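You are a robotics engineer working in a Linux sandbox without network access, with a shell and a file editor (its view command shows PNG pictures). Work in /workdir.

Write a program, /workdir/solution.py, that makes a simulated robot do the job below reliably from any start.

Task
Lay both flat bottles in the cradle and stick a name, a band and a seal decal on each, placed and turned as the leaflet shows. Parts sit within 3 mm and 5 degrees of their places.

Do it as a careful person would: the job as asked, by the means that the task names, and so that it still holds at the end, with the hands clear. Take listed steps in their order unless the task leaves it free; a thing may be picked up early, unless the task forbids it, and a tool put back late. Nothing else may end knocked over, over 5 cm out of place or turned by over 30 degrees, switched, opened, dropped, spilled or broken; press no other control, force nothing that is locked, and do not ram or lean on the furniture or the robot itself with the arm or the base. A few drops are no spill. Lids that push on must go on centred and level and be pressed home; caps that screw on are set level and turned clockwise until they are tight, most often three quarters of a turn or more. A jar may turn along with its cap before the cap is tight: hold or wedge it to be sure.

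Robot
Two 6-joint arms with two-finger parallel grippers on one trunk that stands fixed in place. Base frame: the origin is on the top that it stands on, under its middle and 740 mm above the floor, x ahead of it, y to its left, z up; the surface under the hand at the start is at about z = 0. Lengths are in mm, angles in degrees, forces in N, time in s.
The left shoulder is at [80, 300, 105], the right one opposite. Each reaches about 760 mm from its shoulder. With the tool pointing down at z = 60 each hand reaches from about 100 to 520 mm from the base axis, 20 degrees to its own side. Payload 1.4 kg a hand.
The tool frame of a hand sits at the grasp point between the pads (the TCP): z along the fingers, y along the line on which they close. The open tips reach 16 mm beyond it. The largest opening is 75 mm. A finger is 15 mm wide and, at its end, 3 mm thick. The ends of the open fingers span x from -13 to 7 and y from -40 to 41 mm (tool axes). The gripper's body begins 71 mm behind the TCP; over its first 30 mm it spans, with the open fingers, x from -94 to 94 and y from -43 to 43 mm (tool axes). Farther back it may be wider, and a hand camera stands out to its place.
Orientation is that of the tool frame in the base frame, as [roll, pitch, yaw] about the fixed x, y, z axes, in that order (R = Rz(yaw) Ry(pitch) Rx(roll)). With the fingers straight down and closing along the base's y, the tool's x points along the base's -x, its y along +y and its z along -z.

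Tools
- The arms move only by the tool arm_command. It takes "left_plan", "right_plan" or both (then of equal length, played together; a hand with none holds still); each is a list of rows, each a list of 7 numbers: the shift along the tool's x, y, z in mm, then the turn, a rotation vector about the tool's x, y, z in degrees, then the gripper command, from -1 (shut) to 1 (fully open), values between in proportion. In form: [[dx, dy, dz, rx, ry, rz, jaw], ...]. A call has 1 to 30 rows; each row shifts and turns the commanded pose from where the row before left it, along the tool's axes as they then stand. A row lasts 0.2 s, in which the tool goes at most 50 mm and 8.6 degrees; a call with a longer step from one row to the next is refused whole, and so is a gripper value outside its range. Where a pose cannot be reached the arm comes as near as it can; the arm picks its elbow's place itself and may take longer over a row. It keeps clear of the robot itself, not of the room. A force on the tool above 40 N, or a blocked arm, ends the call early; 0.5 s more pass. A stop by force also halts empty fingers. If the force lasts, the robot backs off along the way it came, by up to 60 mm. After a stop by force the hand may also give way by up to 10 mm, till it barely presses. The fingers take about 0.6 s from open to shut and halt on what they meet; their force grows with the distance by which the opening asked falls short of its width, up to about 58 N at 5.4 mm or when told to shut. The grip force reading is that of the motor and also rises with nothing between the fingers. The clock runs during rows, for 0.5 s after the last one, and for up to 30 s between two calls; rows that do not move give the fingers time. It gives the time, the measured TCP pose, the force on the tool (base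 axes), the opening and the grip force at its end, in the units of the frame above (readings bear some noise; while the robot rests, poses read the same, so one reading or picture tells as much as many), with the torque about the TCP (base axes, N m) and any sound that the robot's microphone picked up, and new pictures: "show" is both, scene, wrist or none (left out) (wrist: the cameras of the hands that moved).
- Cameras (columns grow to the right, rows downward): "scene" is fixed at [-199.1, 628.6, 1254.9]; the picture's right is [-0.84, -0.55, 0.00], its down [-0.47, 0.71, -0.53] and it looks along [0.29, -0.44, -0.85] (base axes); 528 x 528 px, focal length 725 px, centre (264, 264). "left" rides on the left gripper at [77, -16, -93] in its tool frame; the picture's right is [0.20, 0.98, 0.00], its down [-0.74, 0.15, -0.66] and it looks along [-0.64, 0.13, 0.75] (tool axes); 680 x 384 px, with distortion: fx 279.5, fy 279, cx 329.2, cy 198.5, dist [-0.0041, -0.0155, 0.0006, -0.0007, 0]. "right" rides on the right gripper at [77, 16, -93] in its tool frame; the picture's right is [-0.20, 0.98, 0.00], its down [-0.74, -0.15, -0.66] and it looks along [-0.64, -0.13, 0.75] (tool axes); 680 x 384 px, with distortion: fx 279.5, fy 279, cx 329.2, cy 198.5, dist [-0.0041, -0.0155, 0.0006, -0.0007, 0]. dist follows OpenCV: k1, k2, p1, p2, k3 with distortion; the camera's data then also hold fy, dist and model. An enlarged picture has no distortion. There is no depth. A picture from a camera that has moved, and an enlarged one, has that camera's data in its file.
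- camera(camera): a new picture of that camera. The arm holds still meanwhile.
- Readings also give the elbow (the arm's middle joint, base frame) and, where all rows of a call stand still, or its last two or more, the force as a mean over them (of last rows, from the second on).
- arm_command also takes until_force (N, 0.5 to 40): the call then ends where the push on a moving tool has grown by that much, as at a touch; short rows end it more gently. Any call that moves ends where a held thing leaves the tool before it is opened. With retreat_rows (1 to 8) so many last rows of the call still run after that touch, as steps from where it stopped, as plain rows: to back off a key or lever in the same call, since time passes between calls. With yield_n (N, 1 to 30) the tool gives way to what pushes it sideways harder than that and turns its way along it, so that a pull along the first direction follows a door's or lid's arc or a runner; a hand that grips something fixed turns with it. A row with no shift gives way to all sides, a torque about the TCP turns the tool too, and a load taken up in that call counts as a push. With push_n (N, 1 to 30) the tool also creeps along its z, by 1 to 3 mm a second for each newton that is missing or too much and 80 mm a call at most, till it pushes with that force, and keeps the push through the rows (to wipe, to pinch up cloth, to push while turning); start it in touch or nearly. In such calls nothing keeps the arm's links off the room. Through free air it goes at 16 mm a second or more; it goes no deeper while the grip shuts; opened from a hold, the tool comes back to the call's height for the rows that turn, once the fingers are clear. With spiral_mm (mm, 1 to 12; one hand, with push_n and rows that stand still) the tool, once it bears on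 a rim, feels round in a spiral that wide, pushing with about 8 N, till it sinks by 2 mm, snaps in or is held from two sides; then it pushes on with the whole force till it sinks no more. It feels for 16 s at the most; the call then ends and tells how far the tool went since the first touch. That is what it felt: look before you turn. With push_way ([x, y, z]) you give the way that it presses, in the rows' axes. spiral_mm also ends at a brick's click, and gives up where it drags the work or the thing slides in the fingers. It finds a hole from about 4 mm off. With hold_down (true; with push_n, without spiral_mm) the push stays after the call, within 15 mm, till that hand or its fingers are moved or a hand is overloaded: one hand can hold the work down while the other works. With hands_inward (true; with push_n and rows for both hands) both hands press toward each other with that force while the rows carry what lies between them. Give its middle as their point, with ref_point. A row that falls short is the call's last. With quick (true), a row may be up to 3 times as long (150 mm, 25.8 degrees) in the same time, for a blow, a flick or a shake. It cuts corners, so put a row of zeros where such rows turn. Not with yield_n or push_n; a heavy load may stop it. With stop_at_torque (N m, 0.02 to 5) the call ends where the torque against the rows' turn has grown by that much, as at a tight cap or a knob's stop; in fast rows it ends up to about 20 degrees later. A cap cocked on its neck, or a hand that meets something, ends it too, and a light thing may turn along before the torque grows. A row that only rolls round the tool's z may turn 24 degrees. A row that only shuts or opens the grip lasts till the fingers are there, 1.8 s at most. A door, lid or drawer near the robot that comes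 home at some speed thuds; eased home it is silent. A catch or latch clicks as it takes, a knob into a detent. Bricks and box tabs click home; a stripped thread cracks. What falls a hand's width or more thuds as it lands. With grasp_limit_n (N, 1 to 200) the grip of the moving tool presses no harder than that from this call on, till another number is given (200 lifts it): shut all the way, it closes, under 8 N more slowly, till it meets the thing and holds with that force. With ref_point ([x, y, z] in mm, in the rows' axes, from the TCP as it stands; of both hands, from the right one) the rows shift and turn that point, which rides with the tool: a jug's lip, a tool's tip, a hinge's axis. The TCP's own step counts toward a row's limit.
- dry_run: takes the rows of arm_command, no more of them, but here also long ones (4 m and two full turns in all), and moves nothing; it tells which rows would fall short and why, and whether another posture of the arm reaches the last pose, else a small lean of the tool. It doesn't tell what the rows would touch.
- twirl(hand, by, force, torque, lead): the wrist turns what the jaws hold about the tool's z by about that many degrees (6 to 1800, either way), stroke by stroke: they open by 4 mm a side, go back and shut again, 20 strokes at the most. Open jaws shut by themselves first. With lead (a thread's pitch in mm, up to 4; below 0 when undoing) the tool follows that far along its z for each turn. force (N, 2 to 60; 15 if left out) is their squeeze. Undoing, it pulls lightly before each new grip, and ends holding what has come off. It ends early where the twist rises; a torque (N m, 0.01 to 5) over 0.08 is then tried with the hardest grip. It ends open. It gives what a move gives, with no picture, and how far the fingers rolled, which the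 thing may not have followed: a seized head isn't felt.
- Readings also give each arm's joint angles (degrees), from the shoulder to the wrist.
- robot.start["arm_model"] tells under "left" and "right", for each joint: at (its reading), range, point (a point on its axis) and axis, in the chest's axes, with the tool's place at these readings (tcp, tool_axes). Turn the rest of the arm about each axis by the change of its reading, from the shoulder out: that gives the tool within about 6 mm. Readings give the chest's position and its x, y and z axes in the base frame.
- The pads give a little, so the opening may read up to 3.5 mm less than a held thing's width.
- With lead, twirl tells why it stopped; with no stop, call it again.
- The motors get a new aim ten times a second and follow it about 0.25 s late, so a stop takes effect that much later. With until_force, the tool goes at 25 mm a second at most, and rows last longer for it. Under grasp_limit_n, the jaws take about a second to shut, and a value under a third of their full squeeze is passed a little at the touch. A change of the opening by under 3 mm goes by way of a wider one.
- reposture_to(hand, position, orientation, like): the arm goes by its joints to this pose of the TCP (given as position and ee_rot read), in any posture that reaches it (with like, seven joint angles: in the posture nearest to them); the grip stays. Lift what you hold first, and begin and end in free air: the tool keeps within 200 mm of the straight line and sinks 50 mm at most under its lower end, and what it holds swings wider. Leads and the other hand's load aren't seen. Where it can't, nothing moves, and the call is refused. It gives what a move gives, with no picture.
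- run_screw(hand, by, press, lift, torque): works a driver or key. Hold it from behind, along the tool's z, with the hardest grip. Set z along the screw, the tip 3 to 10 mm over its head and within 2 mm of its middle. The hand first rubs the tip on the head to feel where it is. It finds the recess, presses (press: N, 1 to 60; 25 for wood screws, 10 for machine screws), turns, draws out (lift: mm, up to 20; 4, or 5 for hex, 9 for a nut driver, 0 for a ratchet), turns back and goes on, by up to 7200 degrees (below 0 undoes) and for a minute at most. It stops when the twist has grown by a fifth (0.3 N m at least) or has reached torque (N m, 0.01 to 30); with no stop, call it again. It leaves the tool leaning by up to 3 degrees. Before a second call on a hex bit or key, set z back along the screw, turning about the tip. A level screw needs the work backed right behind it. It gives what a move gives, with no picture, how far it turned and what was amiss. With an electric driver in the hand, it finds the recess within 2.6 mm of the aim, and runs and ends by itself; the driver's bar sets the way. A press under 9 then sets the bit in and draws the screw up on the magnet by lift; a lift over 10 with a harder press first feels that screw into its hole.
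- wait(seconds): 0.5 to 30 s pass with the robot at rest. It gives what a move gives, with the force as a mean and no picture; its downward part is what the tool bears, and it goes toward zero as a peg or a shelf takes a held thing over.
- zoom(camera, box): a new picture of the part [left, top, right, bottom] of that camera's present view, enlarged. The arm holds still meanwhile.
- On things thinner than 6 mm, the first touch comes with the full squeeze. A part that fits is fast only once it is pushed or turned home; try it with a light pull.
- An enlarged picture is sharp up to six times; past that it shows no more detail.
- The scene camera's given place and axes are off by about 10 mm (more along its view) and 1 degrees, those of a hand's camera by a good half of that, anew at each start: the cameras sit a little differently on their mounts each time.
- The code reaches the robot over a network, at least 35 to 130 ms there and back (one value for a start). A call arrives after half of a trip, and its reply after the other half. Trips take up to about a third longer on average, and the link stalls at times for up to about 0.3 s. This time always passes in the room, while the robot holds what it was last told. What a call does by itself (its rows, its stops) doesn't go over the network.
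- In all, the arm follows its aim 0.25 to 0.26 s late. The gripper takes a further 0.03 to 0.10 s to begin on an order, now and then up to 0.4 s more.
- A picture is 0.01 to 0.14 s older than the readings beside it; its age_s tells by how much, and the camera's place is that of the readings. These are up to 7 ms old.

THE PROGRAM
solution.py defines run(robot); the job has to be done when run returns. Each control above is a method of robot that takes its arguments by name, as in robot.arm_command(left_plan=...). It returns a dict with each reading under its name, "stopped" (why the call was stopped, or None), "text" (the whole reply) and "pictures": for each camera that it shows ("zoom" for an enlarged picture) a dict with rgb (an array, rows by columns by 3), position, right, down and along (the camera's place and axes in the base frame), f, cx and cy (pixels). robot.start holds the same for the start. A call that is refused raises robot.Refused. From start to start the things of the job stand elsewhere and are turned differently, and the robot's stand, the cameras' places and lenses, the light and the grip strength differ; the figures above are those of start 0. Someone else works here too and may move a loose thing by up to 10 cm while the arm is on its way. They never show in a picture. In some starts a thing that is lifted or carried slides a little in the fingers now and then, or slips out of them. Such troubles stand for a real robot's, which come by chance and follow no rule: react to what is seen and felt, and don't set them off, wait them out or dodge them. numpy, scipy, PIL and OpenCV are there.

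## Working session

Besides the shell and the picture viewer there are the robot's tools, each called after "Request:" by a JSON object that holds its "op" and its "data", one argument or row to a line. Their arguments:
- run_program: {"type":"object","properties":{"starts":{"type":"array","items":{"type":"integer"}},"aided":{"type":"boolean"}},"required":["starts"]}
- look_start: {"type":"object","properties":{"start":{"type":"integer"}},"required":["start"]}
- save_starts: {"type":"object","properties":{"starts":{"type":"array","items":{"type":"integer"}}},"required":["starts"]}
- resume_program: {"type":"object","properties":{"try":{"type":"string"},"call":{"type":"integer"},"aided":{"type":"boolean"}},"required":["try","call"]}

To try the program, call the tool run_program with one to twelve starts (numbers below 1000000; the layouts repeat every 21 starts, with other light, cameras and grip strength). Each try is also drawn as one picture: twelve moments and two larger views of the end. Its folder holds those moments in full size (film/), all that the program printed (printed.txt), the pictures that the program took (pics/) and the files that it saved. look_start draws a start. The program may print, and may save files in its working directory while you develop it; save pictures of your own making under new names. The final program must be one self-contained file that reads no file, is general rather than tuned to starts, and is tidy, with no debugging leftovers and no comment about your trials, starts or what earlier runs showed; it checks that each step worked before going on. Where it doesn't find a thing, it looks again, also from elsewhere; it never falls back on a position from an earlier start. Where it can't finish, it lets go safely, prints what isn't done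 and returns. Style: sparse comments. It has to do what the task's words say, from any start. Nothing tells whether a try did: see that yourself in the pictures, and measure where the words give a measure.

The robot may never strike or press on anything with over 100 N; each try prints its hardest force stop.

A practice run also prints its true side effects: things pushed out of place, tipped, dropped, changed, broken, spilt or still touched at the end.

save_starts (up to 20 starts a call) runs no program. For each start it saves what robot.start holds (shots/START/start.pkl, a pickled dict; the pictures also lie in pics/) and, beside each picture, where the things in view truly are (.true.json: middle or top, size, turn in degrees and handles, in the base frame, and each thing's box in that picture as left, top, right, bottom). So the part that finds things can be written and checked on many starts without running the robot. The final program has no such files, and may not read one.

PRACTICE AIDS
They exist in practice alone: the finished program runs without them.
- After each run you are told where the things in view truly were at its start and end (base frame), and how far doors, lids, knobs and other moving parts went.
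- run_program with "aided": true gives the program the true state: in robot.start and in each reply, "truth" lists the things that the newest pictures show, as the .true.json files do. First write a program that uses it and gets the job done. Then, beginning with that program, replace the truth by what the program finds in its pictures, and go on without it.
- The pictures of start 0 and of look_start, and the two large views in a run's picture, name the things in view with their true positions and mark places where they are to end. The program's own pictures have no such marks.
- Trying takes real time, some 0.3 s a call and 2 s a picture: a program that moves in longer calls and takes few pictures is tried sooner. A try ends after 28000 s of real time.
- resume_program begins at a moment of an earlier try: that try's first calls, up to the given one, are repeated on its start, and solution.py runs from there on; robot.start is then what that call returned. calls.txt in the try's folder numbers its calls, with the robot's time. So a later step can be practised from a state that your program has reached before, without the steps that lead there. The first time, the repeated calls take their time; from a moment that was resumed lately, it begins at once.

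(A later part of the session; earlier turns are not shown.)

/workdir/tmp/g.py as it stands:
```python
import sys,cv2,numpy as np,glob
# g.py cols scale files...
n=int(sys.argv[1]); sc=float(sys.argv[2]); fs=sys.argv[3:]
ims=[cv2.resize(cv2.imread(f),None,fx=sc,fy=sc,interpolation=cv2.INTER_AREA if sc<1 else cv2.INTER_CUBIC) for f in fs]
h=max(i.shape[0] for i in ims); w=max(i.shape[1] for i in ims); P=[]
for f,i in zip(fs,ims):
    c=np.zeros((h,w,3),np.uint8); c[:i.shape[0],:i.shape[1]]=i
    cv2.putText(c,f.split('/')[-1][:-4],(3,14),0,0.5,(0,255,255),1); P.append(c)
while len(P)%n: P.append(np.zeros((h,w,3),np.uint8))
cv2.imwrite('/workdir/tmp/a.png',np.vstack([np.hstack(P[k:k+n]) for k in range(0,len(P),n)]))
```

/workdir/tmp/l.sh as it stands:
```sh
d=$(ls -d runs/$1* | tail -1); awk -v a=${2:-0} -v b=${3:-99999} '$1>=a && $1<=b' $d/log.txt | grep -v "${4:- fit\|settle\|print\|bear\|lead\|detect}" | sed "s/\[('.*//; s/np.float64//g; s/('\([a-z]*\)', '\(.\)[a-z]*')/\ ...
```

Request:
{"op": "run_program", "data": {
  "starts": [72,78,81,87,89,90,91,92,95,96,97,100],
  "aided": true
}}

```text
start 72: the program ran to its end; ended at 1703 s after 975 calls; force stops 0; side effects: none; picture: runs/108_start72/film.png
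truly, at the start (base frame, mm): flat red bottle middle [248.0, 301.0, 17.0], turned -88.0 degrees; band decal middle [121.0, 226.0, 75.0], turned -2.0 degrees; name decal middle [125.0, 185.0, 75.0], turned -92.0 degrees; blue seal decal middle [118.0, 140.0, 75.0], turned -2.0 degrees; flat red bottle middle [318.0, -441.0, 17.0], turned -92.0 degrees; band decal middle [278.0, -254.0, 75.0], turned -17.0 degrees; name decal middle [272.0, -295.0, 75.0], turned -107.0 degrees; green seal decal middle [253.0, -336.0, 75.0], turned -17.0 degrees; decal feeder middle [302.0, -307.0, 38.0], turned -107.0 degrees; name decal carton middle [560.0, -390.0, 35.0], turned -87.0 degrees; decal feeder middle [158.0, 181.0, 38.0], turned -92.0 degrees; leaflet middle [530.0, -30.0, 133.0], turned -88.0 degrees; seal decal carton middle [550.0, -565.0, 35.0], turned -95.0 degrees
truly, at the end (base frame, mm): flat red bottle middle [168.0, 9.0, 43.0], turned -90.0 degrees; flat red bottle middle [169.0, -127.0, 43.0], turned -90.0 degrees; band decal middle [101.0, -128.0, 60.0], turned -90.0 degrees; name decal middle [149.0, -128.0, 60.0], turned -91.0 degrees; green seal decal middle [199.0, -127.0, 60.0], turned -90.0 degrees; decal feeder middle [303.0, -309.0, 38.0], turned -108.0 degrees; seal decal carton middle [550.0, -565.0, 35.0], turned -95.0 degrees; decal feeder middle [184.0, 170.0, 38.0], turned -109.0 degrees; name decal carton middle [560.0, -390.0, 35.0], turned -87.0 degrees
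50 TROUBLE the bottle isn't where it was
50 TROUBLE the bottle isn't where it was
729 TROUBLE ('seal', 'left') the feeder has moved
914 TROUBLE the feeder doesn't slide
Both bottles lie in the cradle with their three decals.
calls 975 [('nl', 0, 0), ('nr', [1.0, -1.0], -1), ('bl', 0, 0), ('br', [1.0, -1.0], 0), ('sl', 0, 0), ('sr', [0.0, 0.0], 0)]

start 78: the program ran to its end; ended at 1023 s after 592 calls; force stops 0; side effects: dc band is still touched; picture: runs/108_start78/film.png
truly, at the start (base frame, mm): flat red bottle middle [211.0, 353.0, 17.0], turned -115.0 degrees; band decal middle [122.0, 204.0, 75.0], turned 30.0 degrees; name decal middle [147.0, 171.0, 75.0], turned -60.0 degrees; blue seal decal middle [164.0, 129.0, 75.0], turned 30.0 degrees; flat red bottle middle [288.0, -381.0, 17.0], turned -120.0 degrees; band decal middle [292.0, -177.0, 75.0], turned -5.0 degrees; name decal middle [294.0, -218.0, 75.0], turned -95.0 degrees; green seal decal middle [284.0, -262.0, 75.0], turned -5.0 degrees; decal feeder middle [326.0, -224.0, 38.0], turned -95.0 degrees; name decal carton middle [560.0, -390.0, 35.0], turned -87.0 degrees; decal feeder middle [177.0, 184.0, 38.0], turned -60.0 degrees; decal squeegee middle [315.0, -60.0, 30.0], turned -90.0 degrees; leaflet middle [496.0, -4.0, 133.0], turned -91.0 degrees; seal decal carton middle [550.0, -565.0, 35.0], turned -95.0 degrees
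truly, at the end (base frame, mm): flat red bottle middle [169.0, 7.0, 43.0], turned -90.0 degrees; blue seal decal middle [206.0, 10.0, 61.0], turned -89.0 degrees; flat red bottle middle [168.0, -127.0, 43.0], turned -90.0 degrees; band decal middle [241.0, 549.0, 285.0], turned 48.0 degrees; name decal middle [147.0, -126.0, 60.0], turned -90.0 degrees; green seal decal middle [198.0, -126.0, 60.0], turned -90.0 degrees; decal feeder middle [326.0, -224.0, 38.0], turned -95.0 degrees; seal decal carton middle [550.0, -565.0, 35.0], turned -95.0 degrees; decal feeder middle [177.0, 184.0, 38.0], turned -60.0 degrees; name decal carton middle [560.0, -390.0, 35.0], turned -87.0 degrees
388 TROUBLE ('band', 'right') a pose is out of reach
398 TROUBLE ('band', 'right') the decal is no longer on its feeder
Trouble with the right band: the decal is no longer on its feeder
Not done: the left band isn't in its place; the left seal isn't in its place; the right band isn't in its place.
calls 592 [('nl', 0, 0), ('nr', [0.0, 1.0], 0), ('bl', 0, 0), ('br', 0, 0), ('sl', [-3.0, 7.0], 1), ('sr', [-1.0, 0.0], 0)]

start 81: the program ran to its end; ended at 1850 s after 1127 calls; force stops 5, the hardest at 49 N; side effects: none; picture: runs/108_start81/film.png
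truly, at the start (base frame, mm): flat red bottle middle [279.0, 387.0, 17.0], turned -47.0 degrees; band decal middle [234.0, 226.0, 75.0], turned 11.0 degrees; name decal middle [248.0, 187.0, 75.0], turned -79.0 degrees; blue seal decal middle [251.0, 141.0, 75.0], turned 11.0 degrees; flat red bottle middle [243.0, -385.0, 17.0], turned -72.0 degrees; band decal middle [208.0, -181.0, 75.0], turned 22.0 degrees; name decal middle [229.0, -217.0, 75.0], turned -68.0 degrees; leaflet middle [496.0, 167.0, 133.0], turned -95.0 degrees; decal feeder middle [281.0, 190.0, 38.0], turned -79.0 degrees; decal feeder middle [260.0, -208.0, 38.0], turned -68.0 degrees; name decal carton middle [560.0, -290.0, 35.0], turned -87.0 degrees; seal decal carton middle [550.0, -465.0, 35.0], turned -95.0 degrees; decal squeegee middle [315.0, 40.0, 30.0], turned -90.0 degrees
truly, at the end (base frame, mm): flat red bottle middle [168.0, 108.0, 43.0], turned -90.0 degrees; band decal middle [101.0, 108.0, 60.0], turned -90.0 degrees; name decal middle [148.0, 108.0, 60.0], turned -90.0 degrees; blue seal decal middle [197.0, 108.0, 60.0], turned -90.0 degrees; flat red bottle middle [167.0, -28.0, 43.0], turned -90.0 degrees; band decal middle [100.0, -28.0, 60.0], turned -89.0 degrees; name decal middle [146.0, -28.0, 60.0], turned -90.0 degrees; green seal decal middle [198.0, -28.0, 60.0], turned -91.0 degrees; decal feeder middle [267.0, -210.0, 38.0], turned -69.0 degrees; seal decal carton middle [550.0, -465.0, 35.0], turned -95.0 degrees; decal feeder middle [273.0, 221.0, 38.0], turned -82.0 degrees; orange roller middle [295.0, -868.0, 20.0], turned 0.0 degrees; heel stop middle [165.0, -855.0, 39.0], turned -94.0 degrees
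58 TROUBLE the bottle isn't where it was
58 TROUBLE the bottle isn't where it was
118 TROUBLE the bottle isn't where it was
118 TROUBLE the bottle isn't where it was
128 TROUBLE the bottle isn't where it was
128 TROUBLE the bottle isn't where it was
146 TROUBLE the bottle isn't where it was
146 TROUBLE the bottle isn't where it was
209 TROUBLE the feeder can't be made out
365 TROUBLE ('name', 'left') the left bottle can't be made out
371 TROUBLE ('name', 'left') the left bottle can't be made out
818 TROUBLE ('seal', 'left') the left bottle can't be made out
957 TROUBLE the feeder doesn't slide
982 TROUBLE the feeder doesn't slide
1006 TROUBLE the feeder doesn't slide
1031 TROUBLE the feeder doesn't slide
1059 TROUBLE the feeder doesn't slide
Both bottles lie in the cradle with their three decals.
calls 1127 [('nl', [1.0, 0.0], 0), ('nr', [0.0, 0.0], 0), ('bl', [0.0, 0.0], 0), ('br', [0.0, 0.0], 1), ('sl', [0.0, -1.0], 0), ('sr', [0.0, 1.0], -1)]

start 87: the program ran to its end; ended at 1575 s after 901 calls; force stops 0; side effects: none; picture: runs/108_start87/film.png
truly, at the start (base frame, mm): flat red bottle middle [280.0, 294.0, 17.0], turned -98.0 degrees; band decal middle [129.0, 201.0, 75.0], turned 9.0 degrees; name decal middle [142.0, 161.0, 75.0], turned -81.0 degrees; blue seal decal middle [143.0, 116.0, 75.0], turned 9.0 degrees; flat red bottle middle [299.0, -386.0, 17.0], turned -103.0 degrees; band decal middle [274.0, -153.0, 75.0], turned -24.0 degrees; name decal middle [263.0, -193.0, 75.0], turned -114.0 degrees; green seal decal middle [239.0, -231.0, 75.0], turned -24.0 degrees; decal feeder middle [291.0, -209.0, 38.0], turned -114.0 degrees; name decal carton middle [560.0, -390.0, 35.0], turned -87.0 degrees; decal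 feeder middle [174.0, 163.0, 38.0], turned -81.0 degrees; decal squeegee middle [315.0, -60.0, 30.0], turned -90.0 degrees; leaflet middle [502.0, -46.0, 133.0], turned -86.0 degrees; seal decal carton middle [550.0, -565.0, 35.0], turned -95.0 degrees
truly, at the end (base frame, mm): flat red bottle middle [167.0, 9.0, 43.0], turned -90.0 degrees; band decal middle [99.0, 9.0, 60.0], turned -90.0 degrees; name decal middle [147.0, 8.0, 60.0], turned -90.0 degrees; blue seal decal middle [198.0, 8.0, 60.0], turned -89.0 degrees; flat red bottle middle [168.0, -127.0, 43.0], turned -90.0 degrees; band decal middle [99.0, -127.0, 60.0], turned -90.0 degrees; name decal middle [147.0, -128.0, 60.0], turned -90.0 degrees; green seal decal middle [199.0, -128.0, 60.0], turned -90.0 degrees; decal feeder middle [293.0, -209.0, 38.0], turned -114.0 degrees; seal decal carton middle [550.0, -565.0, 35.0], turned -95.0 degrees; name decal carton middle [560.0, -390.0, 35.0], turned -87.0 degrees; decal feeder middle [186.0, 176.0, 38.0], turned -92.0 degrees
220 TROUBLE the feeder doesn't slide
823 TROUBLE the feeder doesn't slide
Both bottles lie in the cradle with their three decals.
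calls 901 [('nl', [1.0, -1.0], 0), ('nr', [0.0, -1.0], 0), ('bl', [0.0, -1.0], 0), ('br', [0.0, -2.0], 0), ('sl', [1.0, 1.0], 1), ('sr', [1.0, 1.0], 0)]

start 89: the program ran to its end; ended at 1274 s after 735 calls; force stops 0; side effects: none; picture: runs/108_start89/film.png
truly, at the start (base frame, mm): flat red bottle middle [250.0, 411.0, 17.0], turned -102.0 degrees; band decal middle [253.0, 213.0, 75.0], turned 6.0 degrees; name decal middle [263.0, 173.0, 75.0], turned -84.0 degrees; blue seal decal middle [262.0, 128.0, 75.0], turned 6.0 degrees; flat red bottle middle [214.0, -400.0, 17.0], turned -76.0 degrees; band decal middle [170.0, -208.0, 75.0], turned 3.0 degrees; name decal middle [178.0, -248.0, 75.0], turned -87.0 degrees; decal feeder middle [296.0, 174.0, 38.0], turned -84.0 degrees; name decal carton middle [560.0, -340.0, 35.0], turned -87.0 degrees; decal feeder middle [211.0, -250.0, 38.0], turned -87.0 degrees; leaflet middle [508.0, 80.0, 133.0], turned -96.0 degrees; seal decal carton middle [550.0, -515.0, 35.0], turned -95.0 degrees; decal squeegee middle [315.0, -10.0, 30.0], turned -90.0 degrees
truly, at the end (base frame, mm): flat red bottle middle [168.0, 59.0, 43.0], turned -90.0 degrees; band decal middle [101.0, 59.0, 60.0], turned -90.0 degrees; name decal middle [147.0, 57.0, 60.0], turned -90.0 degrees; blue seal decal middle [199.0, 58.0, 60.0], turned -90.0 degrees; flat red bottle middle [170.0, -77.0, 43.0], turned -90.0 degrees; band decal middle [103.0, -77.0, 60.0], turned -90.0 degrees; name decal middle [149.0, -77.0, 60.0], turned -91.0 degrees; green seal decal middle [200.0, -76.0, 60.0], turned -89.0 degrees; decal feeder middle [213.0, -256.0, 38.0], turned -88.0 degrees; seal decal carton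 middle [550.0, -515.0, 35.0], turned -95.0 degrees; decal feeder middle [296.0, 174.0, 38.0], turned -84.0 degrees; name decal carton middle [560.0, -340.0, 35.0], turned -87.0 degrees
Both bottles lie in the cradle with their three decals.
calls 735 [('nl', [0.0, -2.0], 0), ('nr', [0.0, 0.0], -1), ('bl', [0.0, 0.0], 0), ('br', [0.0, 0.0], 0), ('sl', [1.0, 1.0], 0), ('sr', [-1.0, 0.0], 1)]

start 90: the program ran to its end; ended at 1271 s after 741 calls; force stops 0; side effects: none; picture: runs/108_start90/film.png
truly, at the start (base frame, mm): flat red bottle middle [137.0, 461.0, 17.0], turned -76.0 degrees; band decal middle [273.0, 319.0, 75.0], turned -16.0 degrees; name decal middle [267.0, 278.0, 75.0], turned -106.0 degrees; blue seal decal middle [249.0, 236.0, 75.0], turned -16.0 degrees; flat red bottle middle [302.0, -356.0, 17.0], turned -75.0 degrees; band decal middle [211.0, -155.0, 75.0], turned 5.0 degrees; name decal middle [221.0, -196.0, 75.0], turned -85.0 degrees; green seal decal middle [219.0, -241.0, 75.0], turned 5.0 degrees; decal feeder middle [297.0, 266.0, 38.0], turned -106.0 degrees; name decal carton middle [560.0, -290.0, 35.0], turned -87.0 degrees; leaflet middle [504.0, 72.0, 133.0], turned -85.0 degrees; decal feeder middle [253.0, -196.0, 38.0], turned -85.0 degrees; decal squeegee middle [315.0, 40.0, 30.0], turned -90.0 degrees; seal decal carton middle [550.0, -465.0, 35.0], turned -95.0 degrees
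truly, at the end (base frame, mm): flat red bottle middle [168.0, 109.0, 43.0], turned -90.0 degrees; band decal middle [101.0, 110.0, 60.0], turned -91.0 degrees; name decal middle [148.0, 108.0, 60.0], turned -90.0 degrees; blue seal decal middle [198.0, 109.0, 60.0], turned -91.0 degrees; flat red bottle middle [167.0, -28.0, 43.0], turned -90.0 degrees; band decal middle [102.0, -28.0, 60.0], turned -90.0 degrees; name decal middle [147.0, -28.0, 60.0], turned -91.0 degrees; green seal decal middle [198.0, -27.0, 60.0], turned -91.0 degrees; decal feeder middle [297.0, 266.0, 38.0], turned -106.0 degrees; seal decal carton middle [550.0, -465.0, 35.0], turned -95.0 degrees; decal feeder middle [256.0, -195.0, 38.0], turned -86.0 degrees; orange roller middle [295.0, -868.0, 20.0], turned 0.0 degrees; heel stop middle [165.0, -855.0, 39.0], turned -94.0 degrees
104 TROUBLE the right arm was stopped on its way
104 TROUBLE the right arm was stopped on its way
Both bottles lie in the cradle with their three decals.
calls 741 [('nl', [1.0, -1.0], 0), ('nr', [1.0, 0.0], -1), ('bl', [-1.0, 0.0], -1), ('br', [0.0, 2.0], 0), ('sl', [0.0, 0.0], -1), ('sr', [-1.0, 1.0], -1)]

start 91: the program ran to its end; ended at 1346 s after 782 calls; force stops 0; side effects: none; picture: runs/108_start91/film.png
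truly, at the start (base frame, mm): flat red bottle middle [345.0, 309.0, 17.0], turned -59.0 degrees; band decal middle [83.0, 162.0, 75.0], turned 35.0 degrees; name decal middle [112.0, 132.0, 75.0], turned -55.0 degrees; blue seal decal middle [133.0, 92.0, 75.0], turned 35.0 degrees; flat red bottle middle [247.0, -464.0, 17.0], turned -61.0 degrees; band decal middle [207.0, -276.0, 75.0], turned 37.0 degrees; name decal middle [237.0, -305.0, 75.0], turned -53.0 degrees; green seal decal middle [259.0, -344.0, 75.0], turned 37.0 degrees; decal feeder middle [264.0, -287.0, 38.0], turned -53.0 degrees; name decal carton middle [560.0, -390.0, 35.0], turned -87.0 degrees; decal squeegee middle [315.0, -60.0, 30.0], turned -90.0 degrees; decal feeder middle [140.0, 148.0, 38.0], turned -55.0 degrees; leaflet middle [485.0, -1.0, 133.0], turned -97.0 degrees; seal decal carton middle [550.0, -565.0, 35.0], turned -95.0 degrees
truly, at the end (base frame, mm): flat red bottle middle [169.0, 8.0, 43.0], turned -90.0 degrees; band decal middle [102.0, 7.0, 60.0], turned -89.0 degrees; name decal middle [148.0, 8.0, 60.0], turned -90.0 degrees; blue seal decal middle [200.0, 9.0, 60.0], turned -89.0 degrees; flat red bottle middle [168.0, -127.0, 43.0], turned -90.0 degrees; band decal middle [101.0, -127.0, 60.0], turned -90.0 degrees; name decal middle [148.0, -127.0, 60.0], turned -90.0 degrees; green seal decal middle [199.0, -128.0, 60.0], turned -90.0 degrees; decal feeder middle [270.0, -282.0, 38.0], turned -54.0 degrees; seal decal carton middle [550.0, -565.0, 35.0], turned -95.0 degrees; name decal carton middle [560.0, -390.0, 35.0], turned -87.0 degrees; decal feeder middle [140.0, 148.0, 38.0], turned -55.0 degrees
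Both bottles lie in the cradle with their three decals.
calls 782 [('nl', [0.0, 0.0], 0), ('nr', [1.0, 0.0], 0), ('bl', [1.0, 0.0], 1), ('br', [0.0, 0.0], 0), ('sl', [-1.0, 1.0], 1), ('sr', [1.0, 1.0], 0)]

start 92: the program ran to its end; ended at 1678 s after 982 calls; force stops 0; side effects: none; picture: runs/108_start92/film.png
truly, at the start (base frame, mm): flat red bottle middle [241.0, 347.0, 17.0], turned -65.0 degrees; band decal middle [231.0, 229.0, 75.0], turned 11.0 degrees; name decal middle [244.0, 190.0, 75.0], turned -79.0 degrees; blue seal decal middle [246.0, 145.0, 75.0], turned 11.0 degrees; flat red bottle middle [356.0, -270.0, 17.0], turned -64.0 degrees; band decal middle [117.0, -165.0, 75.0], turned 1.0 degrees; name decal middle [123.0, -206.0, 75.0], turned -89.0 degrees; green seal decal middle [118.0, -251.0, 75.0], turned 1.0 degrees; decal feeder middle [277.0, 193.0, 38.0], turned -79.0 degrees; name decal carton middle [560.0, -290.0, 35.0], turned -87.0 degrees; seal decal carton middle [550.0, -465.0, 35.0], turned -95.0 degrees; decal feeder middle [156.0, -208.0, 38.0], turned -89.0 degrees; decal squeegee middle [315.0, 40.0, 30.0], turned -90.0 degrees; leaflet middle [448.0, 37.0, 133.0], turned -89.0 degrees
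truly, at the end (base frame, mm): flat red bottle middle [168.0, 109.0, 43.0], turned -90.0 degrees; band decal middle [101.0, 109.0, 60.0], turned -90.0 degrees; name decal middle [148.0, 108.0, 60.0], turned -90.0 degrees; blue seal decal middle [198.0, 108.0, 60.0], turned -91.0 degrees; flat red bottle middle [169.0, -28.0, 43.0], turned -90.0 degrees; band decal middle [104.0, -27.0, 60.0], turned -91.0 degrees; name decal middle [149.0, -27.0, 60.0], turned -91.0 degrees; green seal decal middle [198.0, -27.0, 60.0], turned -90.0 degrees; decal feeder middle [176.0, -222.0, 38.0], turned -80.0 degrees; decal feeder middle [277.0, 190.0, 38.0], turned -80.0 degrees; seal decal carton middle [550.0, -465.0, 35.0], turned -95.0 degrees; heel stop middle [165.0, -855.0, 39.0], turned -94.0 degrees; orange roller middle [295.0, -868.0, 20.0], turned 0.0 degrees
849 TROUBLE the feeder doesn't slide
876 TROUBLE the feeder doesn't slide
903 TROUBLE the feeder doesn't slide
929 TROUBLE the feeder doesn't slide
Both bottles lie in the cradle with their three decals.
calls 982 [('nl', [1.0, -1.0], 0), ('nr', [1.0, 1.0], -1), ('bl', [0.0, 0.0], 0), ('br', [-1.0, 2.0], -1), ('sl', [1.0, 0.0], -1), ('sr', [-1.0, -1.0], 0)]

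start 95: the program ran to its end; ended at 1902 s after 1140 calls; force stops 0; side effects: none; picture: runs/108_start95/film.png
truly, at the start (base frame, mm): flat red bottle middle [135.0, 467.0, 17.0], turned -93.0 degrees; band decal middle [240.0, 317.0, 75.0], turned 17.0 degrees; name decal middle [257.0, 280.0, 75.0], turned -73.0 degrees; blue seal decal middle [265.0, 235.0, 75.0], turned 17.0 degrees; flat red bottle middle [297.0, -353.0, 17.0], turned -57.0 degrees; band decal middle [163.0, -134.0, 75.0], turned -9.0 degrees; name decal middle [163.0, -175.0, 75.0], turned -99.0 degrees; green seal decal middle [149.0, -219.0, 75.0], turned -9.0 degrees; decal feeder middle [289.0, 286.0, 38.0], turned -73.0 degrees; name decal carton middle [560.0, -290.0, 35.0], turned -87.0 degrees; decal feeder middle [194.0, -183.0, 38.0], turned -99.0 degrees; seal decal carton middle [550.0, -465.0, 35.0], turned -95.0 degrees; decal squeegee middle [315.0, 40.0, 30.0], turned -90.0 degrees; leaflet middle [488.0, 77.0, 133.0], turned -86.0 degrees
truly, at the end (base frame, mm): flat red bottle middle [167.0, 109.0, 43.0], turned -90.0 degrees; band decal middle [101.0, 109.0, 60.0], turned -90.0 degrees; name decal middle [293.0, 292.0, 75.0], turned -81.0 degrees; blue seal decal middle [196.0, 107.0, 60.0], turned -93.0 degrees; flat red bottle middle [167.0, -28.0, 43.0], turned -90.0 degrees; band decal middle [101.0, -27.0, 60.0], turned -90.0 degrees; name decal middle [146.0, -27.0, 60.0], turned -90.0 degrees; green seal decal middle [197.0, -28.0, 60.0], turned -90.0 degrees; decal feeder middle [290.0, 291.0, 38.0], turned -72.0 degrees; seal decal carton middle [550.0, -465.0, 35.0], turned -95.0 degrees; decal feeder middle [215.0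, -187.0, 38.0], turned -91.0 degrees; orange roller middle [295.0, -868.0, 20.0], turned 0.0 degrees; heel stop middle [165.0, -855.0, 39.0], turned -94.0 degrees
210 TROUBLE the feeder can't be made out
218 TROUBLE the feeder can't be made out
364 TROUBLE ('name', 'left') the decal can't be seen on the bottle
402 TROUBLE ('name', 'left') the decal can't be seen on the bottle
436 TROUBLE ('name', 'left') the decal can't be seen on the bottle
469 TROUBLE ('name', 'left') the decal can't be seen on the bottle
497 TROUBLE ('name', 'left') the decal can't be seen on the bottle
525 TROUBLE ('name', 'left') the decal can't be seen on the bottle
546 TROUBLE ('name', 'left') the decal can't be seen on the bottle
568 TROUBLE ('name', 'left') the decal can't be seen on the bottle
Trouble with the left name: the decal can't be seen on the bottle
667 TROUBLE ('band', 'left') the right arm was stopped on its way
1076 TROUBLE the feeder doesn't slide
1102 TROUBLE the feeder doesn't slide
Not done: the left name isn't in its place.
calls 1140 [('nl', 0, 0), ('nr', [0.0, 1.0], 0), ('bl', [0.0, 1.0], 0), ('br', [-1.0, 1.0], 0), ('sl', [2.0, -1.0], -3), ('sr', [0.0, 0.0], 0)]

start 96: the program ran to its end; ended at 1428 s after 787 calls; force stops 0; side effects: none; picture: runs/108_start96/film.png
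truly, at the start (base frame, mm): flat red bottle middle [271.0, 341.0, 17.0], turned -68.0 degrees; band decal middle [255.0, 206.0, 75.0], turned 18.0 degrees; name decal middle [273.0, 169.0, 75.0], turned -72.0 degrees; blue seal decal middle [282.0, 124.0, 75.0], turned 18.0 degrees; flat red bottle middle [115.0, -485.0, 17.0], turned -79.0 degrees; band decal middle [268.0, -185.0, 75.0], turned 9.0 degrees; name decal middle [281.0, -224.0, 75.0], turned -81.0 degrees; green seal decal middle [282.0, -270.0, 75.0], turned 9.0 degrees; decal feeder middle [313.0, -222.0, 38.0], turned -81.0 degrees; decal feeder middle [305.0, 176.0, 38.0], turned -72.0 degrees; name decal carton middle [560.0, -390.0, 35.0], turned -87.0 degrees; decal squeegee middle [315.0, -60.0, 30.0], turned -90.0 degrees; leaflet middle [530.0, -24.0, 133.0], turned -89.0 degrees; seal decal carton middle [550.0, -565.0, 35.0], turned -95.0 degrees
truly, at the end (base frame, mm): flat red bottle middle [168.0, 9.0, 43.0], turned -90.0 degrees; band decal middle [101.0, 8.0, 60.0], turned -90.0 degrees; name decal middle [148.0, 8.0, 60.0], turned -90.0 degrees; blue seal decal middle [200.0, 8.0, 60.0], turned -91.0 degrees; flat red bottle middle [167.0, -127.0, 43.0], turned -90.0 degrees; band decal middle [101.0, -127.0, 60.0], turned -90.0 degrees; name decal middle [147.0, -128.0, 60.0], turned -91.0 degrees; green seal decal middle [199.0, -127.0, 60.0], turned -90.0 degrees; decal feeder middle [320.0, -221.0, 38.0], turned -82.0 degrees; seal decal carton middle [550.0, -565.0, 35.0], turned -95.0 degrees; name decal carton middle [560.0, -390.0, 35.0], turned -87.0 degrees; decal feeder middle [305.0, 176.0, 38.0], turned -72.0 degrees
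Both bottles lie in the cradle with their three decals.
calls 787 [('nl', [1.0, -1.0], 0), ('nr', [1.0, -1.0], -1), ('bl', [1.0, 0.0], 0), ('br', [0.0, 1.0], 0), ('sl', [1.0, 2.0], -1), ('sr', [0.0, 2.0], 0)]

start 97: the program ran to its end; ended at 1419 s after 818 calls; force stops 0; side effects: none; picture: runs/108_start97/film.png
truly, at the start (base frame, mm): flat red bottle middle [129.0, 470.0, 17.0], turned -106.0 degrees; band decal middle [215.0, 257.0, 75.0], turned 32.0 degrees; name decal middle [242.0, 226.0, 75.0], turned -58.0 degrees; blue seal decal middle [261.0, 185.0, 75.0], turned 32.0 degrees; flat red bottle middle [279.0, -267.0, 17.0], turned -83.0 degrees; band decal middle [294.0, -77.0, 75.0], turned -12.0 degrees; name decal middle [291.0, -118.0, 75.0], turned -102.0 degrees; green seal decal middle [276.0, -161.0, 75.0], turned -12.0 degrees; decal feeder middle [271.0, 241.0, 38.0], turned -58.0 degrees; name decal carton middle [560.0, -290.0, 35.0], turned -87.0 degrees; decal feeder middle [323.0, -128.0, 38.0], turned -102.0 degrees; leaflet middle [513.0, 109.0, 133.0], turned -91.0 degrees; seal decal carton middle [550.0, -465.0, 35.0], turned -95.0 degrees; decal squeegee middle [315.0, 40.0, 30.0], turned -90.0 degrees
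truly, at the end (base frame, mm): flat red bottle middle [167.0, 109.0, 43.0], turned -90.0 degrees; band decal middle [99.0, 108.0, 60.0], turned -90.0 degrees; name decal middle [147.0, 110.0, 60.0], turned -90.0 degrees; blue seal decal middle [198.0, 110.0, 60.0], turned -90.0 degrees; flat red bottle middle [168.0, -28.0, 43.0], turned -90.0 degrees; band decal middle [102.0, -27.0, 60.0], turned -90.0 degrees; name decal middle [147.0, -27.0, 60.0], turned -90.0 degrees; green seal decal middle [197.0, -28.0, 60.0], turned -90.0 degrees; decal feeder middle [269.0, 240.0, 38.0], turned -57.0 degrees; seal decal carton middle [550.0, -465.0, 35.0], turned -95.0 degrees; orange roller middle [295.0, -868.0, 20.0], turned 0.0 degrees; heel stop middle [165.0, -855.0, 39.0], turned -94.0 degrees
54 TROUBLE the bottle isn't where it was
54 TROUBLE the bottle isn't where it was
102 TROUBLE the bottle isn't where it was
102 TROUBLE the bottle isn't where it was
544 TROUBLE ('seal', 'left') the feeder has moved
692 TROUBLE ('seal', 'right') the decal stayed on the feeder
Both bottles lie in the cradle with their three decals.
calls 818 [('nl', [1.0, 1.0], 0), ('nr', [0.0, 1.0], 0), ('bl', [1.0, -1.0], 0), ('br', [-1.0, 1.0], 0), ('sl', [-1.0, 1.0], 0), ('sr', [0.0, -1.0], 0)]

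start 100: the program ran to its end; ended at 1322 s after 755 calls; force stops 0; side effects: none; picture: runs/108_start100/film.png
truly, at the start (base frame, mm): flat red bottle middle [250.0, 444.0, 17.0], turned -100.0 degrees; band decal middle [232.0, 341.0, 75.0], turned -17.0 degrees; name decal middle [226.0, 301.0, 75.0], turned -107.0 degrees; blue seal decal middle [207.0, 259.0, 75.0], turned -17.0 degrees; flat red bottle middle [329.0, -350.0, 17.0], turned -102.0 degrees; band decal middle [223.0, -137.0, 75.0], turned -36.0 degrees; name decal middle [203.0, -173.0, 75.0], turned -126.0 degrees; green seal decal middle [172.0, -206.0, 75.0], turned -36.0 degrees; decal feeder middle [256.0, 288.0, 38.0], turned -107.0 degrees; name decal carton middle [560.0, -290.0, 35.0], turned -87.0 degrees; decal feeder middle [228.0, -195.0, 38.0], turned -126.0 degrees; seal decal carton middle [550.0, -465.0, 35.0], turned -95.0 degrees; leaflet middle [481.0, 42.0, 133.0], turned -93.0 degrees; decal squeegee middle [315.0, 40.0, 30.0], turned -90.0 degrees
truly, at the end (base frame, mm): flat red bottle middle [170.0, 109.0, 43.0], turned -90.0 degrees; band decal middle [103.0, 107.0, 60.0], turned -90.0 degrees; name decal middle [148.0, 108.0, 60.0], turned -90.0 degrees; blue seal decal middle [200.0, 108.0, 60.0], turned -90.0 degrees; flat red bottle middle [169.0, -27.0, 43.0], turned -90.0 degrees; band decal middle [101.0, -28.0, 60.0], turned -90.0 degrees; name decal middle [151.0, -25.0, 60.0], turned -90.0 degrees; green seal decal middle [200.0, -28.0, 60.0], turned -90.0 degrees; decal feeder middle [257.0, 291.0, 38.0], turned -107.0 degrees; seal decal carton middle [550.0, -465.0, 35.0], turned -95.0 degrees; decal feeder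 middle [228.0, -195.0, 38.0], turned -126.0 degrees; orange roller middle [295.0, -868.0, 20.0], turned 0.0 degrees; heel stop middle [165.0, -855.0, 39.0], turned -94.0 degrees
100 TROUBLE the bottle isn't where it was
100 TROUBLE the bottle isn't where it was
Not done: the right name isn't in its place.
calls 755 [('nl', [-1.0, -1.0], 0), ('nr', [3.0, 2.0], 0), ('bl', [2.0, 0.0], 0), ('br', [1.0, -1.0], 0), ('sl', [1.0, 0.0], 0), ('sr', [1.0, 1.0], 0)]
```

```bash
cd /workdir; for s in 78 81 95 100 90 87; do echo == $s; grep "stopped\|CHECKPOINT" runs/108_start$s/log.txt | cut -c1-170 | sed 's/CHECKPOINT//; s/ t [0-9.]*//; s/; the commanded pose.*//' | tr '\n' ';'; echo; done; sh tmp/l.sh 108_start100 230 330 ' fit\|print\|detect\|try\|lead' | grep -A30 "name-r.*Pinch"
```

```text
== 78
132  bottles 132;137  feeders 137;220  nameleft 220;296  nameright 296;360  bandleft 360;408  bandright 408;491  sealleft 491;562  sealright 562;
== 81
199  bottles 199;285  feeders 285;395  nameleft 395;499  nameright 499;608  bandleft 608;717  bandright 717;842  sealleft 842;932  sealright 932;953 stopped: stopped in row 3 (left hand): the force on the tool passed its limit at 47 N (the readings are from after the stop);978 stopped: stopped in row 3 (left hand): the force on the tool passed its limit at 43 N (the readings are from after the stop);1002 stopped: stopped in row 4 (left hand): the force on the tool passed its limit at 49 N (the readings are from after the stop);1027 stopped: stopped in row 5 (left hand): the force on the tool passed its limit at 43 N (the readings are from after the stop);1055 stopped: stopped in row 3 (left hand): the force on the tool passed its limit at 47 N (the readings are from after the stop);
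== 95
174  bottles 174;309  feeders 309;581  nameleft 581;664  nameright 664;667 stopped: 18 (row 18: the arm would meet the other arm; short by 20.0 mm and 3.0 degrees) right joints allow a turn abou;667 TROUBLE ('band', 'left') the right arm was stopped on its way;720 stopped: 9 (row 9: the arm would meet the other arm; short by 3.0 mm and 0.0 degrees) right_position: [98.3, 102.5, 82.;748  bandleft 748;833  bandright 833;894 stopped: 6 (row 6: the arm would meet the other arm; short by 3.0 mm and 0.0 degrees) right_position: [191.8, 103.5, 79;922  sealleft 922;1015  sealright 1015;1072 stopped: 2 (row 2: the arm would meet the robot's body; short by 5.0 mm and 1.0 degrees) right joints allow a turn abou;1098 stopped: 2 (row 2: the arm would meet the robot's body; short by 4.0 mm and 1.0 degrees) right joints allow a turn abou;
== 100
157  bottles 157;186  feeders 186;261  nameleft 261;296 stopped: stopped in row 1 (left hand): the held thing left the tool;358  nameright 358;438  bandleft 438;525  bandright 525;609  sealleft 609;703  sealright 703;
== 90
104 stopped: stopped in row 9 (right hand): the held thing left the tool;104 TROUBLE the right arm was stopped on its way;104 TROUBLE the right arm was stopped on its way;158  bottles 158;195  feeders 195;275  nameleft 275;364  nameright 364;440  bandleft 440;524  bandright 524;609  sealleft 609;687  sealright 687;
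== 87
142  bottles 142;217 stopped: stopped in row 4 (right hand): the arm was blocked (hand on something outside);312  feeders 312;386  nameleft 386;467  nameright 467;541  bandleft 541;638  bandright 638;714  sealleft 714;795  sealright 795;819 stopped: 3 (row 3: the arm would meet the robot's body; short by 3.0 mm and 1.0 degrees) right_position: [244.8, -516.3;
266 name-r 6.991912980225388 Pinch(hand='left', flip=0, skew=0, pick=40, lay=55)
271 settle 0 [ 0.2 -0.7 0.1 0. -0.1 0.1]
274 settle 1 [ 1. -0.2 0.2 -0.1 0.1 0.1]
276 settle 0 [ 0.1 0.8 0.8 0. -0. 0. ]
278 settle 1 [-0.2 0.2 -0.8 -0. 0.2 -0.1]
280 stand [-7.6 13.06] 14.217681522299598
282 measure l name-r 0.17 [0. 0. 0.] 0.0 true None 
284 lookout 50.113704757223104
288 settle 0 [ 0.7 -0.2 0.8 -0. 0.1 -0.1]
290 settle 0 [ 0.2 0.7 0.1 -0.1 -0.1 -0. ]
293 settle 1 [ 0.2 -0.3 0.5 -0.1 -0. 0.1]
295 bear [-0.4, -0.1, 0.7] [ -7.3 -1.6 -10.8 -0.5 2.5 0.8]
296 stopped: stopped in row 1 (left hand): the held thing left the tool; the commanded pose is now the measured one
299 measure r name-r 0.95 [ 2.23 2.75 -0.05] -0.0 true ([3.0, 3.0], 0, 60.0, 0) 
299 now [-10.17 -0.65 -10.48 -0.11 2.49 0.01] aim [-1.1 0. 0. 0. 0. 0. ]
303 settle 1 [-0.2 0.4 -0.5 -0.2 0.1 -0.1]
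305 bear [-0.1, 0.5, 5.6] [-3.5 -0.3 -6.2 -0. 1.3 0.6]
307 measure r name-r 0.95 [ 2.22 2.77 -0.08] -0.0 true ([3.0, 3.0], 0, 60.0, 0) 
307 now [-11. -3.63 -10.35 -0.23 1.12 0.38] aim [-7.86 -3.08 -4. 0. 0. 0.06]
313 settle 3 [-0.4 0.1 -0.6 -0.2 -0.1 0.3]
315 bear [0.2, -0.7, 5.0] [-4.9 -1. -7.3 -0.2 1.6 0.6]
317 measure r name-r 0.95 [ 2.27 2.77 -0.07] -0.0 true ([3.0, 3.0], 0, 60.0, 0) 
317 pin 59 (0.0, (0, 0, 330, (37.95716279640682), 23.031643527965954, 0.0))
325 settle 3 [-0.3 -0.2 -0.6 0. -0.3 -0.2]
327 bear [0.0, -0.7, 11.1] [ 0.7 -1.4 -1. -0.4 -0.1 -0. ]
327 let go [-25.57 1.53] 4.1 14 9 [-29.26 -1.05] [[-29.3, -1.0], [-29.3, -1.0], [-29.3, -1.0], [-29.3, -1.0]]
```

```bash
cd /workdir && sh tmp/l.sh 108_start78 130 592 ' fit\|settle\|print\|detect\|try\|lead\|bear\|now\|let go\|dab'
```

```text
131 seat error right [-0.32 0.1 0. -0.02]
132 CHECKPOINT bottles 132 t 208.2
134 effort left 113.5251813792471 70 [178.77 183.72 29.66]
136 effort right 54.724197064137854 0.0 [ 326.31 -224.22 -5.25]
136 better place 24.724197064137854 None False
137 CHECKPOINT feeders 137 t 223.8
139 seat error left [ 0.11 -0.17 0. 0.17]
142 measure r name-l 0.99 [-0.1 -0.06 0.07] 1.0 true None 
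142 name-l 16.19023237887378 Pinch(hand='right', flip=1, skew=0, pick=40, lay=55)
161 stand [-8.73 12.26] 14.567008150686513
163 measure r name-l 0.13 [0. 0. 0.] 0.0 true None 
165 lookout 53.552844302436924
183 measure l name-l 0.94 [ 0.36 -0.53 0. ] 0.7 true ([4.0, 0.0], 0, 68.0, 0) 
183 pin 29 ((3.2803323601629906), (0, 0, 30, (24.137366076077434), 22.615464703006126, (6.560664720325981)))
199 measure r name-l 0.94 [ 0.38 -0.34 -0.15] 1.0 true ([0.0, 0.0], 0, 60.0, 0) 
220 CHECKPOINT nameleft 220 t 373.5
222 seat error right [-0.58 0.43 0. -0.16]
225 measure r name-r 0.94 [-0.05 0.06 -0.05] 1.0 true None 
225 name-r 15.411135750974 Pinch(hand='right', flip=1, skew=0, pick=50, lay=65)
239 stand [-8.46 9.54] 12.746062509438808
241 measure r name-r 0.16 [0. 0. 0.] 0.0 true None 
243 lookout 55.840703927903505
258 measure l name-r 0.9 [0.14 1.3 0.09] -0.1 true ([6.0, 1.0], 0, 69.0, 0) 
258 pin 7 ((15.309281693953894), (36, 60, 270, (19.090718306046107), 44.691815243988145, 0.0))
275 measure r name-r 0.95 [0.58 1.51 0.05] 1.0 true ([1.0, 2.0], 0, 60.0, 0) 
296 CHECKPOINT nameright 296 t 518.2
298 seat error left [ 0.96 -0.58 0. 0.26]
301 measure r band-l 0.88 [ 0.07 0.02 -0.11] 1.0 true None 
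301 band-l 56.038132196997466 Pinch(hand='right', flip=1, skew=0, pick=35, lay=90)
318 stand [-5.57 7.08] 8.618961125891277
320 measure r band-l 0.14 [0. 0. 0.] 0.0 true None 
322 lookout 138.22012490403512
333 measure r band-l 0.78 [-0.63 1.13 0.29] -0.3 true ([7.0, 1.0], 0, 68.0, 0) 
333 pin 0 []
339 measure r band-l 0.91 [5.66 2.83 2.21] 1.0 true ([6.0, 2.0], 3, 60.0, 0) 
360 CHECKPOINT bandleft 360 t 635.8
362 seat error right [-0.95 0.7 0. -0.24]
365 measure r band-r 0.93 [-0.1 -0.02 -0.03] 1.0 true None 
365 band-r 14.532498181846567 Pinch(hand='left', flip=0, skew=0, pick=40, lay=60)
388 stand [-2.09 10.03] 8.042548893532933
388 TROUBLE band-r a pose is out of reach
392 measure l band-r 0.14 [0. 0. 0.] 0.0 true None 
395 measure l band-r 0.22 [0. 0. 0.] 0.0 true None 
398 measure l band-r 0.21 [0. 0. 0.] 0.0 true None 
398 TROUBLE band-r the decal is no longer on its feeder
401 measure l band-r 0.24 [0. 0. 0.] 0.0 true None 
404 measure l band-r 0.23 [0. 0. 0.] 0.0 true None 
407 measure l band-r 0.25 [0. 0. 0.] 0.0 true None 
408 CHECKPOINT bandright 408 t 702.3
410 seat error left [ 0.79 -0.29 0. 0.33]
413 measure l seal-l 0.99 [-0.1 0.22 0.01] 1.0 true None 
413 seal-l 43.000523341751986 Pinch(hand='right', flip=1, skew=0, pick=50, lay=90)
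431 stand [-0.77 4.16] 3.67852979490657
433 measure r seal-l 0.11 [0. 0. 0.] 0.0 true None 
435 lookout 119.05299618293589
455 measure l seal-l 0.75 [ 1.73 -3.62 -0.93] -0.0 true ([5.0, 1.0], 0, 67.0, 1) 
463 measure l seal-l 0.75 [-0.74 0.9 -0.43] 0.3 true ([4.0, 7.0], 1, 67.0, 0) 
463 pin 0 []
470 measure l seal-l 0.95 [-2.39 6.66 0.05] 1.0 true ([-3.0, 6.0], 1, 61.0, 3) 
491 CHECKPOINT sealleft 491 t 855.8
493 seat error right [-0.61 0.96 0. -0.23]
496 measure l seal-r 0.91 [-0.39 -0.28 0.21] 1.0 true None 
496 seal-r 25.26277730813496 Pinch(hand='right', flip=0, skew=30, pick=50, lay=75)
518 stand [-1.93 5.3 ] 5.298870035116432
520 measure r seal-r 0.12 [0. 0. 0.] 0.0 true None 
523 lookout 353.2401794749452
535 measure r seal-r 0.77 [-1.13 0.39 -0.01] 0.6 true ([4.0, 1.0], 0, 66.0, 0) 
535 pin 0 []
541 measure r seal-r 0.96 [-1.41 0.45 0.67] 1.0 true ([-1.0, 0.0], 0, 60.0, 0) 
562 CHECKPOINT sealright 562 t 985.2
564 seat error left [ 1.06 -0.42 0. 0.13]
567 measure r name-l 0.86 [ 0.3 -0.22 -0.11] 1.0 true ([0.0, 0.0], 0, 60.0, 0) 
570 measure r band-l 0.86 [5.7 2.16 2.11] 1.0 true ([6.0, 2.0], 2, 60.0, 0) 
573 measure r seal-l 0.93 [-2.55 6.33 0.45] 1.0 true ([-3.0, 7.0], 1, 61.0, 3) 
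575 seat error right [-0.09 1.1 0. -0.32]
578 measure r name-r 0.92 [0.39 1.63 0.13] 1.0 true ([0.0, 1.0], 0, 60.0, 0) 
581 measure r band-r 0.19 [0. 0. 0.] 0.0 true None 
584 measure r band-r 0.26 [6.39 5.99 0.03] 1.0 true None 
587 measure r band-r 0.23 [0. 0. 0.] 0.0 true None 
590 measure r seal-r 0.95 [-1.36 0.42 0.55] 1.0 true ([-1.0, 0.0], 0, 60.0, 0) 
```

```bash
cd /workdir && sh tmp/l.sh 108_start95 174 402 ' fit\|settle\|print\|detect\|try\|lead\|push\|conveyed' | cut -c1-140; grep " fit" runs/108_start95/log.txt | awk '$1>=205 && $1<=219' | sed "s/('\([a-z]*\)', '\(.\)[a-z]*')/\1-\2/g"
```

```text
174 CHECKPOINT bottles 174 t 291.3
176 effort left 48.63723769147903 0.0 [289.41 285.42 16.81]
176 better place 10.744530671399733 Hold(hand='left', end=1, tilt=55) (array([310. , 285.42]), 0.0)
203 slid Hold(hand='left', end=1, tilt=55) [20.03 16.35] [309.41 286.63 0.46] 
203 effort left 7.08 0.0 [309.41 286.63 0.46]
203 better place -22.92 None False
205 effort right inf 70 [ 194.67 -183.01 -9.17]
205 nudge right [39.5 47. ] 24 [ 170.8 -181.45] 7.11304477743375
210 TROUBLE the feeder can't be made out
214 slid Push(hand='right', spot=1) [0.1 0.02] [ 194.72 -183.1 -9.16] 
214 effort right inf 70 [ 194.72 -183.1 -9.16]
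214 nudge right [39.5 47. ] 24 [ 170.84 -181.55] 7.128575818271755
218 TROUBLE the feeder can't be made out
222 slid Push(hand='right', spot=1) [0.35 0.1 ] [ 194.53 -183.39 -9.26] 
222 effort right inf 70 [ 194.53 -183.39 -9.26]
222 nudge right [39.5 47. ] 24 [ 170.66 -181.79] 7.0266482790771345
245 slid Push(hand='right', spot=1) [37.28 25.24] [ 157.28 -184.81 15.98] 
245 effort right inf 20.977818753252123 [ 157.28 -184.81 15.98]
245 nudge right [39.5 47. ] 8 [ 149.59 -187.01] 21.4089536249328
269 slid Push(hand='right', spot=1) [20.61 14.85] [ 138.4 -193.08 30.83] 
269 effort right inf 11.803132256321774 [ 138.4 -193.08 30.83]
269 better place 38.76344023871731 Hold(hand='right', end=-1, tilt=45) (array([ 330. , -218.08]), -36.0)
308 slid Hold(hand='right', end=-1, tilt=45) [193.36 65.08] [ 330.67 -213.63 -34.24] 
308 effort right 18.29745718337189 0.0 [ 330.67 -213.63 -34.24]
308 better place -11.70254281662811 None False
309 CHECKPOINT feeders 309 t 567.4
311 seat error left [-0.54 -0.92 0. 0.21]
314 measure r name-l 0.97 [-0.13 0.23 -0.09] 1.0 true None 
314 name-l 5.86 Pinch(hand='left', flip=0, skew=0, pick=50, lay=65)
335 stand [-3.58 11.53] 11.13936968409917
337 measure l name-l 0.31 [12.03 0.26 -8.03] 1.0 true None 
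339 lookout 53.74554848484286
351 bear [0.3, 0.1, 1.1] [-5.6 -0.6 -8.1 0.4 1.8 0.4]
353 measure r name-l 0.1 [0. 0. 0.] 0.0 true None 
354 measure l name-l 0.05 [0. 0. 0.] 0.0 true None 
354 lookout 90.32116101207815
357 measure r name-l 0.14 [0. 0. 0.] 0.0 true None 
358 measure l name-l 0.06 [0. 0. 0.] 0.0 true None 
358 lookout 67.40890799394195
361 measure r name-l 0.15 [0. 0. 0.] 0.0 true None 
362 measure l name-l 0.07 [0. 0. 0.] 0.0 true None 
362 lookout 62.654256175737956
364 TROUBLE name-l the decal can't be seen on the bottle
373 lookout 65.7559478437019
389 bear [-0.3, -0.2, 0.3] [-4.8 -0.1 -7.8 0.7 1.5 0.3]
391 measure r name-l 0.09 [0. 0. 0.] 0.0 true None 
392 measure l name-l 0.05 [0. 0. 0.] 0.0 true None 
392 lookout 92.86906702533794
395 measure r name-l 0.12 [0. 0. 0.] 0.0 true None 
396 measure l name-l 0.05 [0. 0. 0.] 0.0 true None 
396 lookout 58.59214152964415
399 measure r name-l 0.15 [0. 0. 0.] 0.0 true None 
400 measure l name-l 0.07 [0. 0. 0.] 0.0 true None 
400 lookout 65.17516990462101
402 TROUBLE name-l the decal can't be seen on the bottle
205   fit {('cradle',): [39, 79, 0.27], feeder-r: [192, 212, 0.81], bottle-l: [16, 16, 1.0], bottle-r: [24, 27, 0.79]} 0.7
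210   fit {('cradle',): [36, 85, 0.27], feeder-r: [81, 118, 0.11]} 2.9
210   fit {('cradle',): [35, 85, 0.28]} 0.5
212   fit {('cradle',): [21, 47, 0.34], bottle-r: [4, 5, 0.87]} 0.0
214   fit {('cradle',): [5, 9, 0.59], feeder-r: [247, 272, 0.8]} 2.0
218   fit {('cradle',): [40, 89, 0.33], feeder-r: [82, 131, 0.18], bottle-r: [2, 5, 0.63]} 2.4
218   fit {('cradle',): [45, 88, 0.39]} 1.0
```

```bash
cd /workdir/runs/108_start95/ov; ls | awk '$1>="314" && $1<="345"' | tr '\n' ' '; cd /workdir; grep -n "^33[0-7]\b" runs/108_start95/calls.txt | cut -c1-200; sh tmp/l.sh 108_start95 315 337 'xxx' | cut -c1-150; ls runs/108_start95/pics | head -5; ls runs/108_start95
```

```text
314match.jpg 320.jpg 326.jpg 329.jpg 337match.jpg 341.jpg 342.jpg 344.jpg 330:330 601.1 s arm_command
331:331 602.1 s arm_command
332:332 604.3 s arm_command
333:333 605.3 s arm_command
334:334 607.2 s arm_command
335:335 608.0 s arm_command
336:336 612.4 s arm_command
337:337 612.4 s zoom
320 fit {('cradle',): [62, 91, 0.34], feeder-l: [194, 226, 0.8], bottle-l: [0, 20, 0.14]} 2.4
320 fit {('cradle',): [62, 91, 0.34], feeder-l: [194, 226, 0.8]} 2.4
321 try [-2. -1.9 -0. -0.2 0.2 -0.1]
322 try [-0.7 -1.5 0.5 0. 0.3 -0.1]
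323 try [ 1.2 -0.1 0.1 0.3 0. -0.1]
324 try [-1.6 0.3 -0.6 0.1 -0.1 -0.2]
325 try [-0.8 0.1 -0.2 0.2 -0. -0. ]
325 settle 4 [-0.8 0.1 -0.2 0.2 -0. -0. ]
326 fit {('cradle',): [63, 88, 0.38], feeder-l: [182, 207, 0.83], bottle-l: [0, 9, 0.25]} 2.5
327 try [-1.6 -0.4 0.5 -0. 0. -0.1]
328 try [ 0.2 0.8 -0.4 -0. -0.2 0.4]
328 settle 1 [ 0.2 0.8 -0.4 -0. -0.2 0.4]
329 fit {('cradle',): [59, 80, 0.56], feeder-l: [194, 225, 0.81]} 2.8
330 try [ 1.3 0.2 0.1 0.1 -0. 0.2]
331 try [ 0.1 0.4 0.1 0. -0.1 0.1]
331 settle 1 [ 0.1 0.4 0.1 0. -0.1 0.1]
332 try [-0.1 1.5 -0.1 -0.1 -0. -0.1]
333 try [-0.3 0.5 -0.4 -0.3 -0. 0. ]
333 settle 1 [-0.3 0.5 -0.4 -0.3 -0. 0. ]
335 stand [-3.58 11.53] 11.13936968409917
337 measure l name-l 0.31 [12.03 0.26 -8.03] 1.0 true None 
000_left.json
000_left.png
000_right.json
000_right.png
000_scene.json
args.txt
bandleft.pkl
bandright.pkl
bottles.pkl
calls.txt
feeders.pkl
film
film.png
letgo_626.pkl
letgo_710.pkl
letgo_796.pkl
letgo_884.pkl
letgo_978.pkl
log.txt
nameleft.pkl
nameright.pkl
ov
pics
printed.txt
sealleft.pkl
sealright.pkl
solution.py
```

```bash
cd /workdir; ls runs/108_start95/pics | grep png | awk '$1>="32" && $1<="345"' | tr '\n' ' '; cd runs/108_start95; python ../../tmp/g.py 2 0.8 ov/326.jpg ov/329.jpg $(ls pics/337*.png) ov/341.jpg ov/210.jpg ov/205.jpg
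```

```text
ls: cannot access 'pics/337*.png': No such file or directory
```

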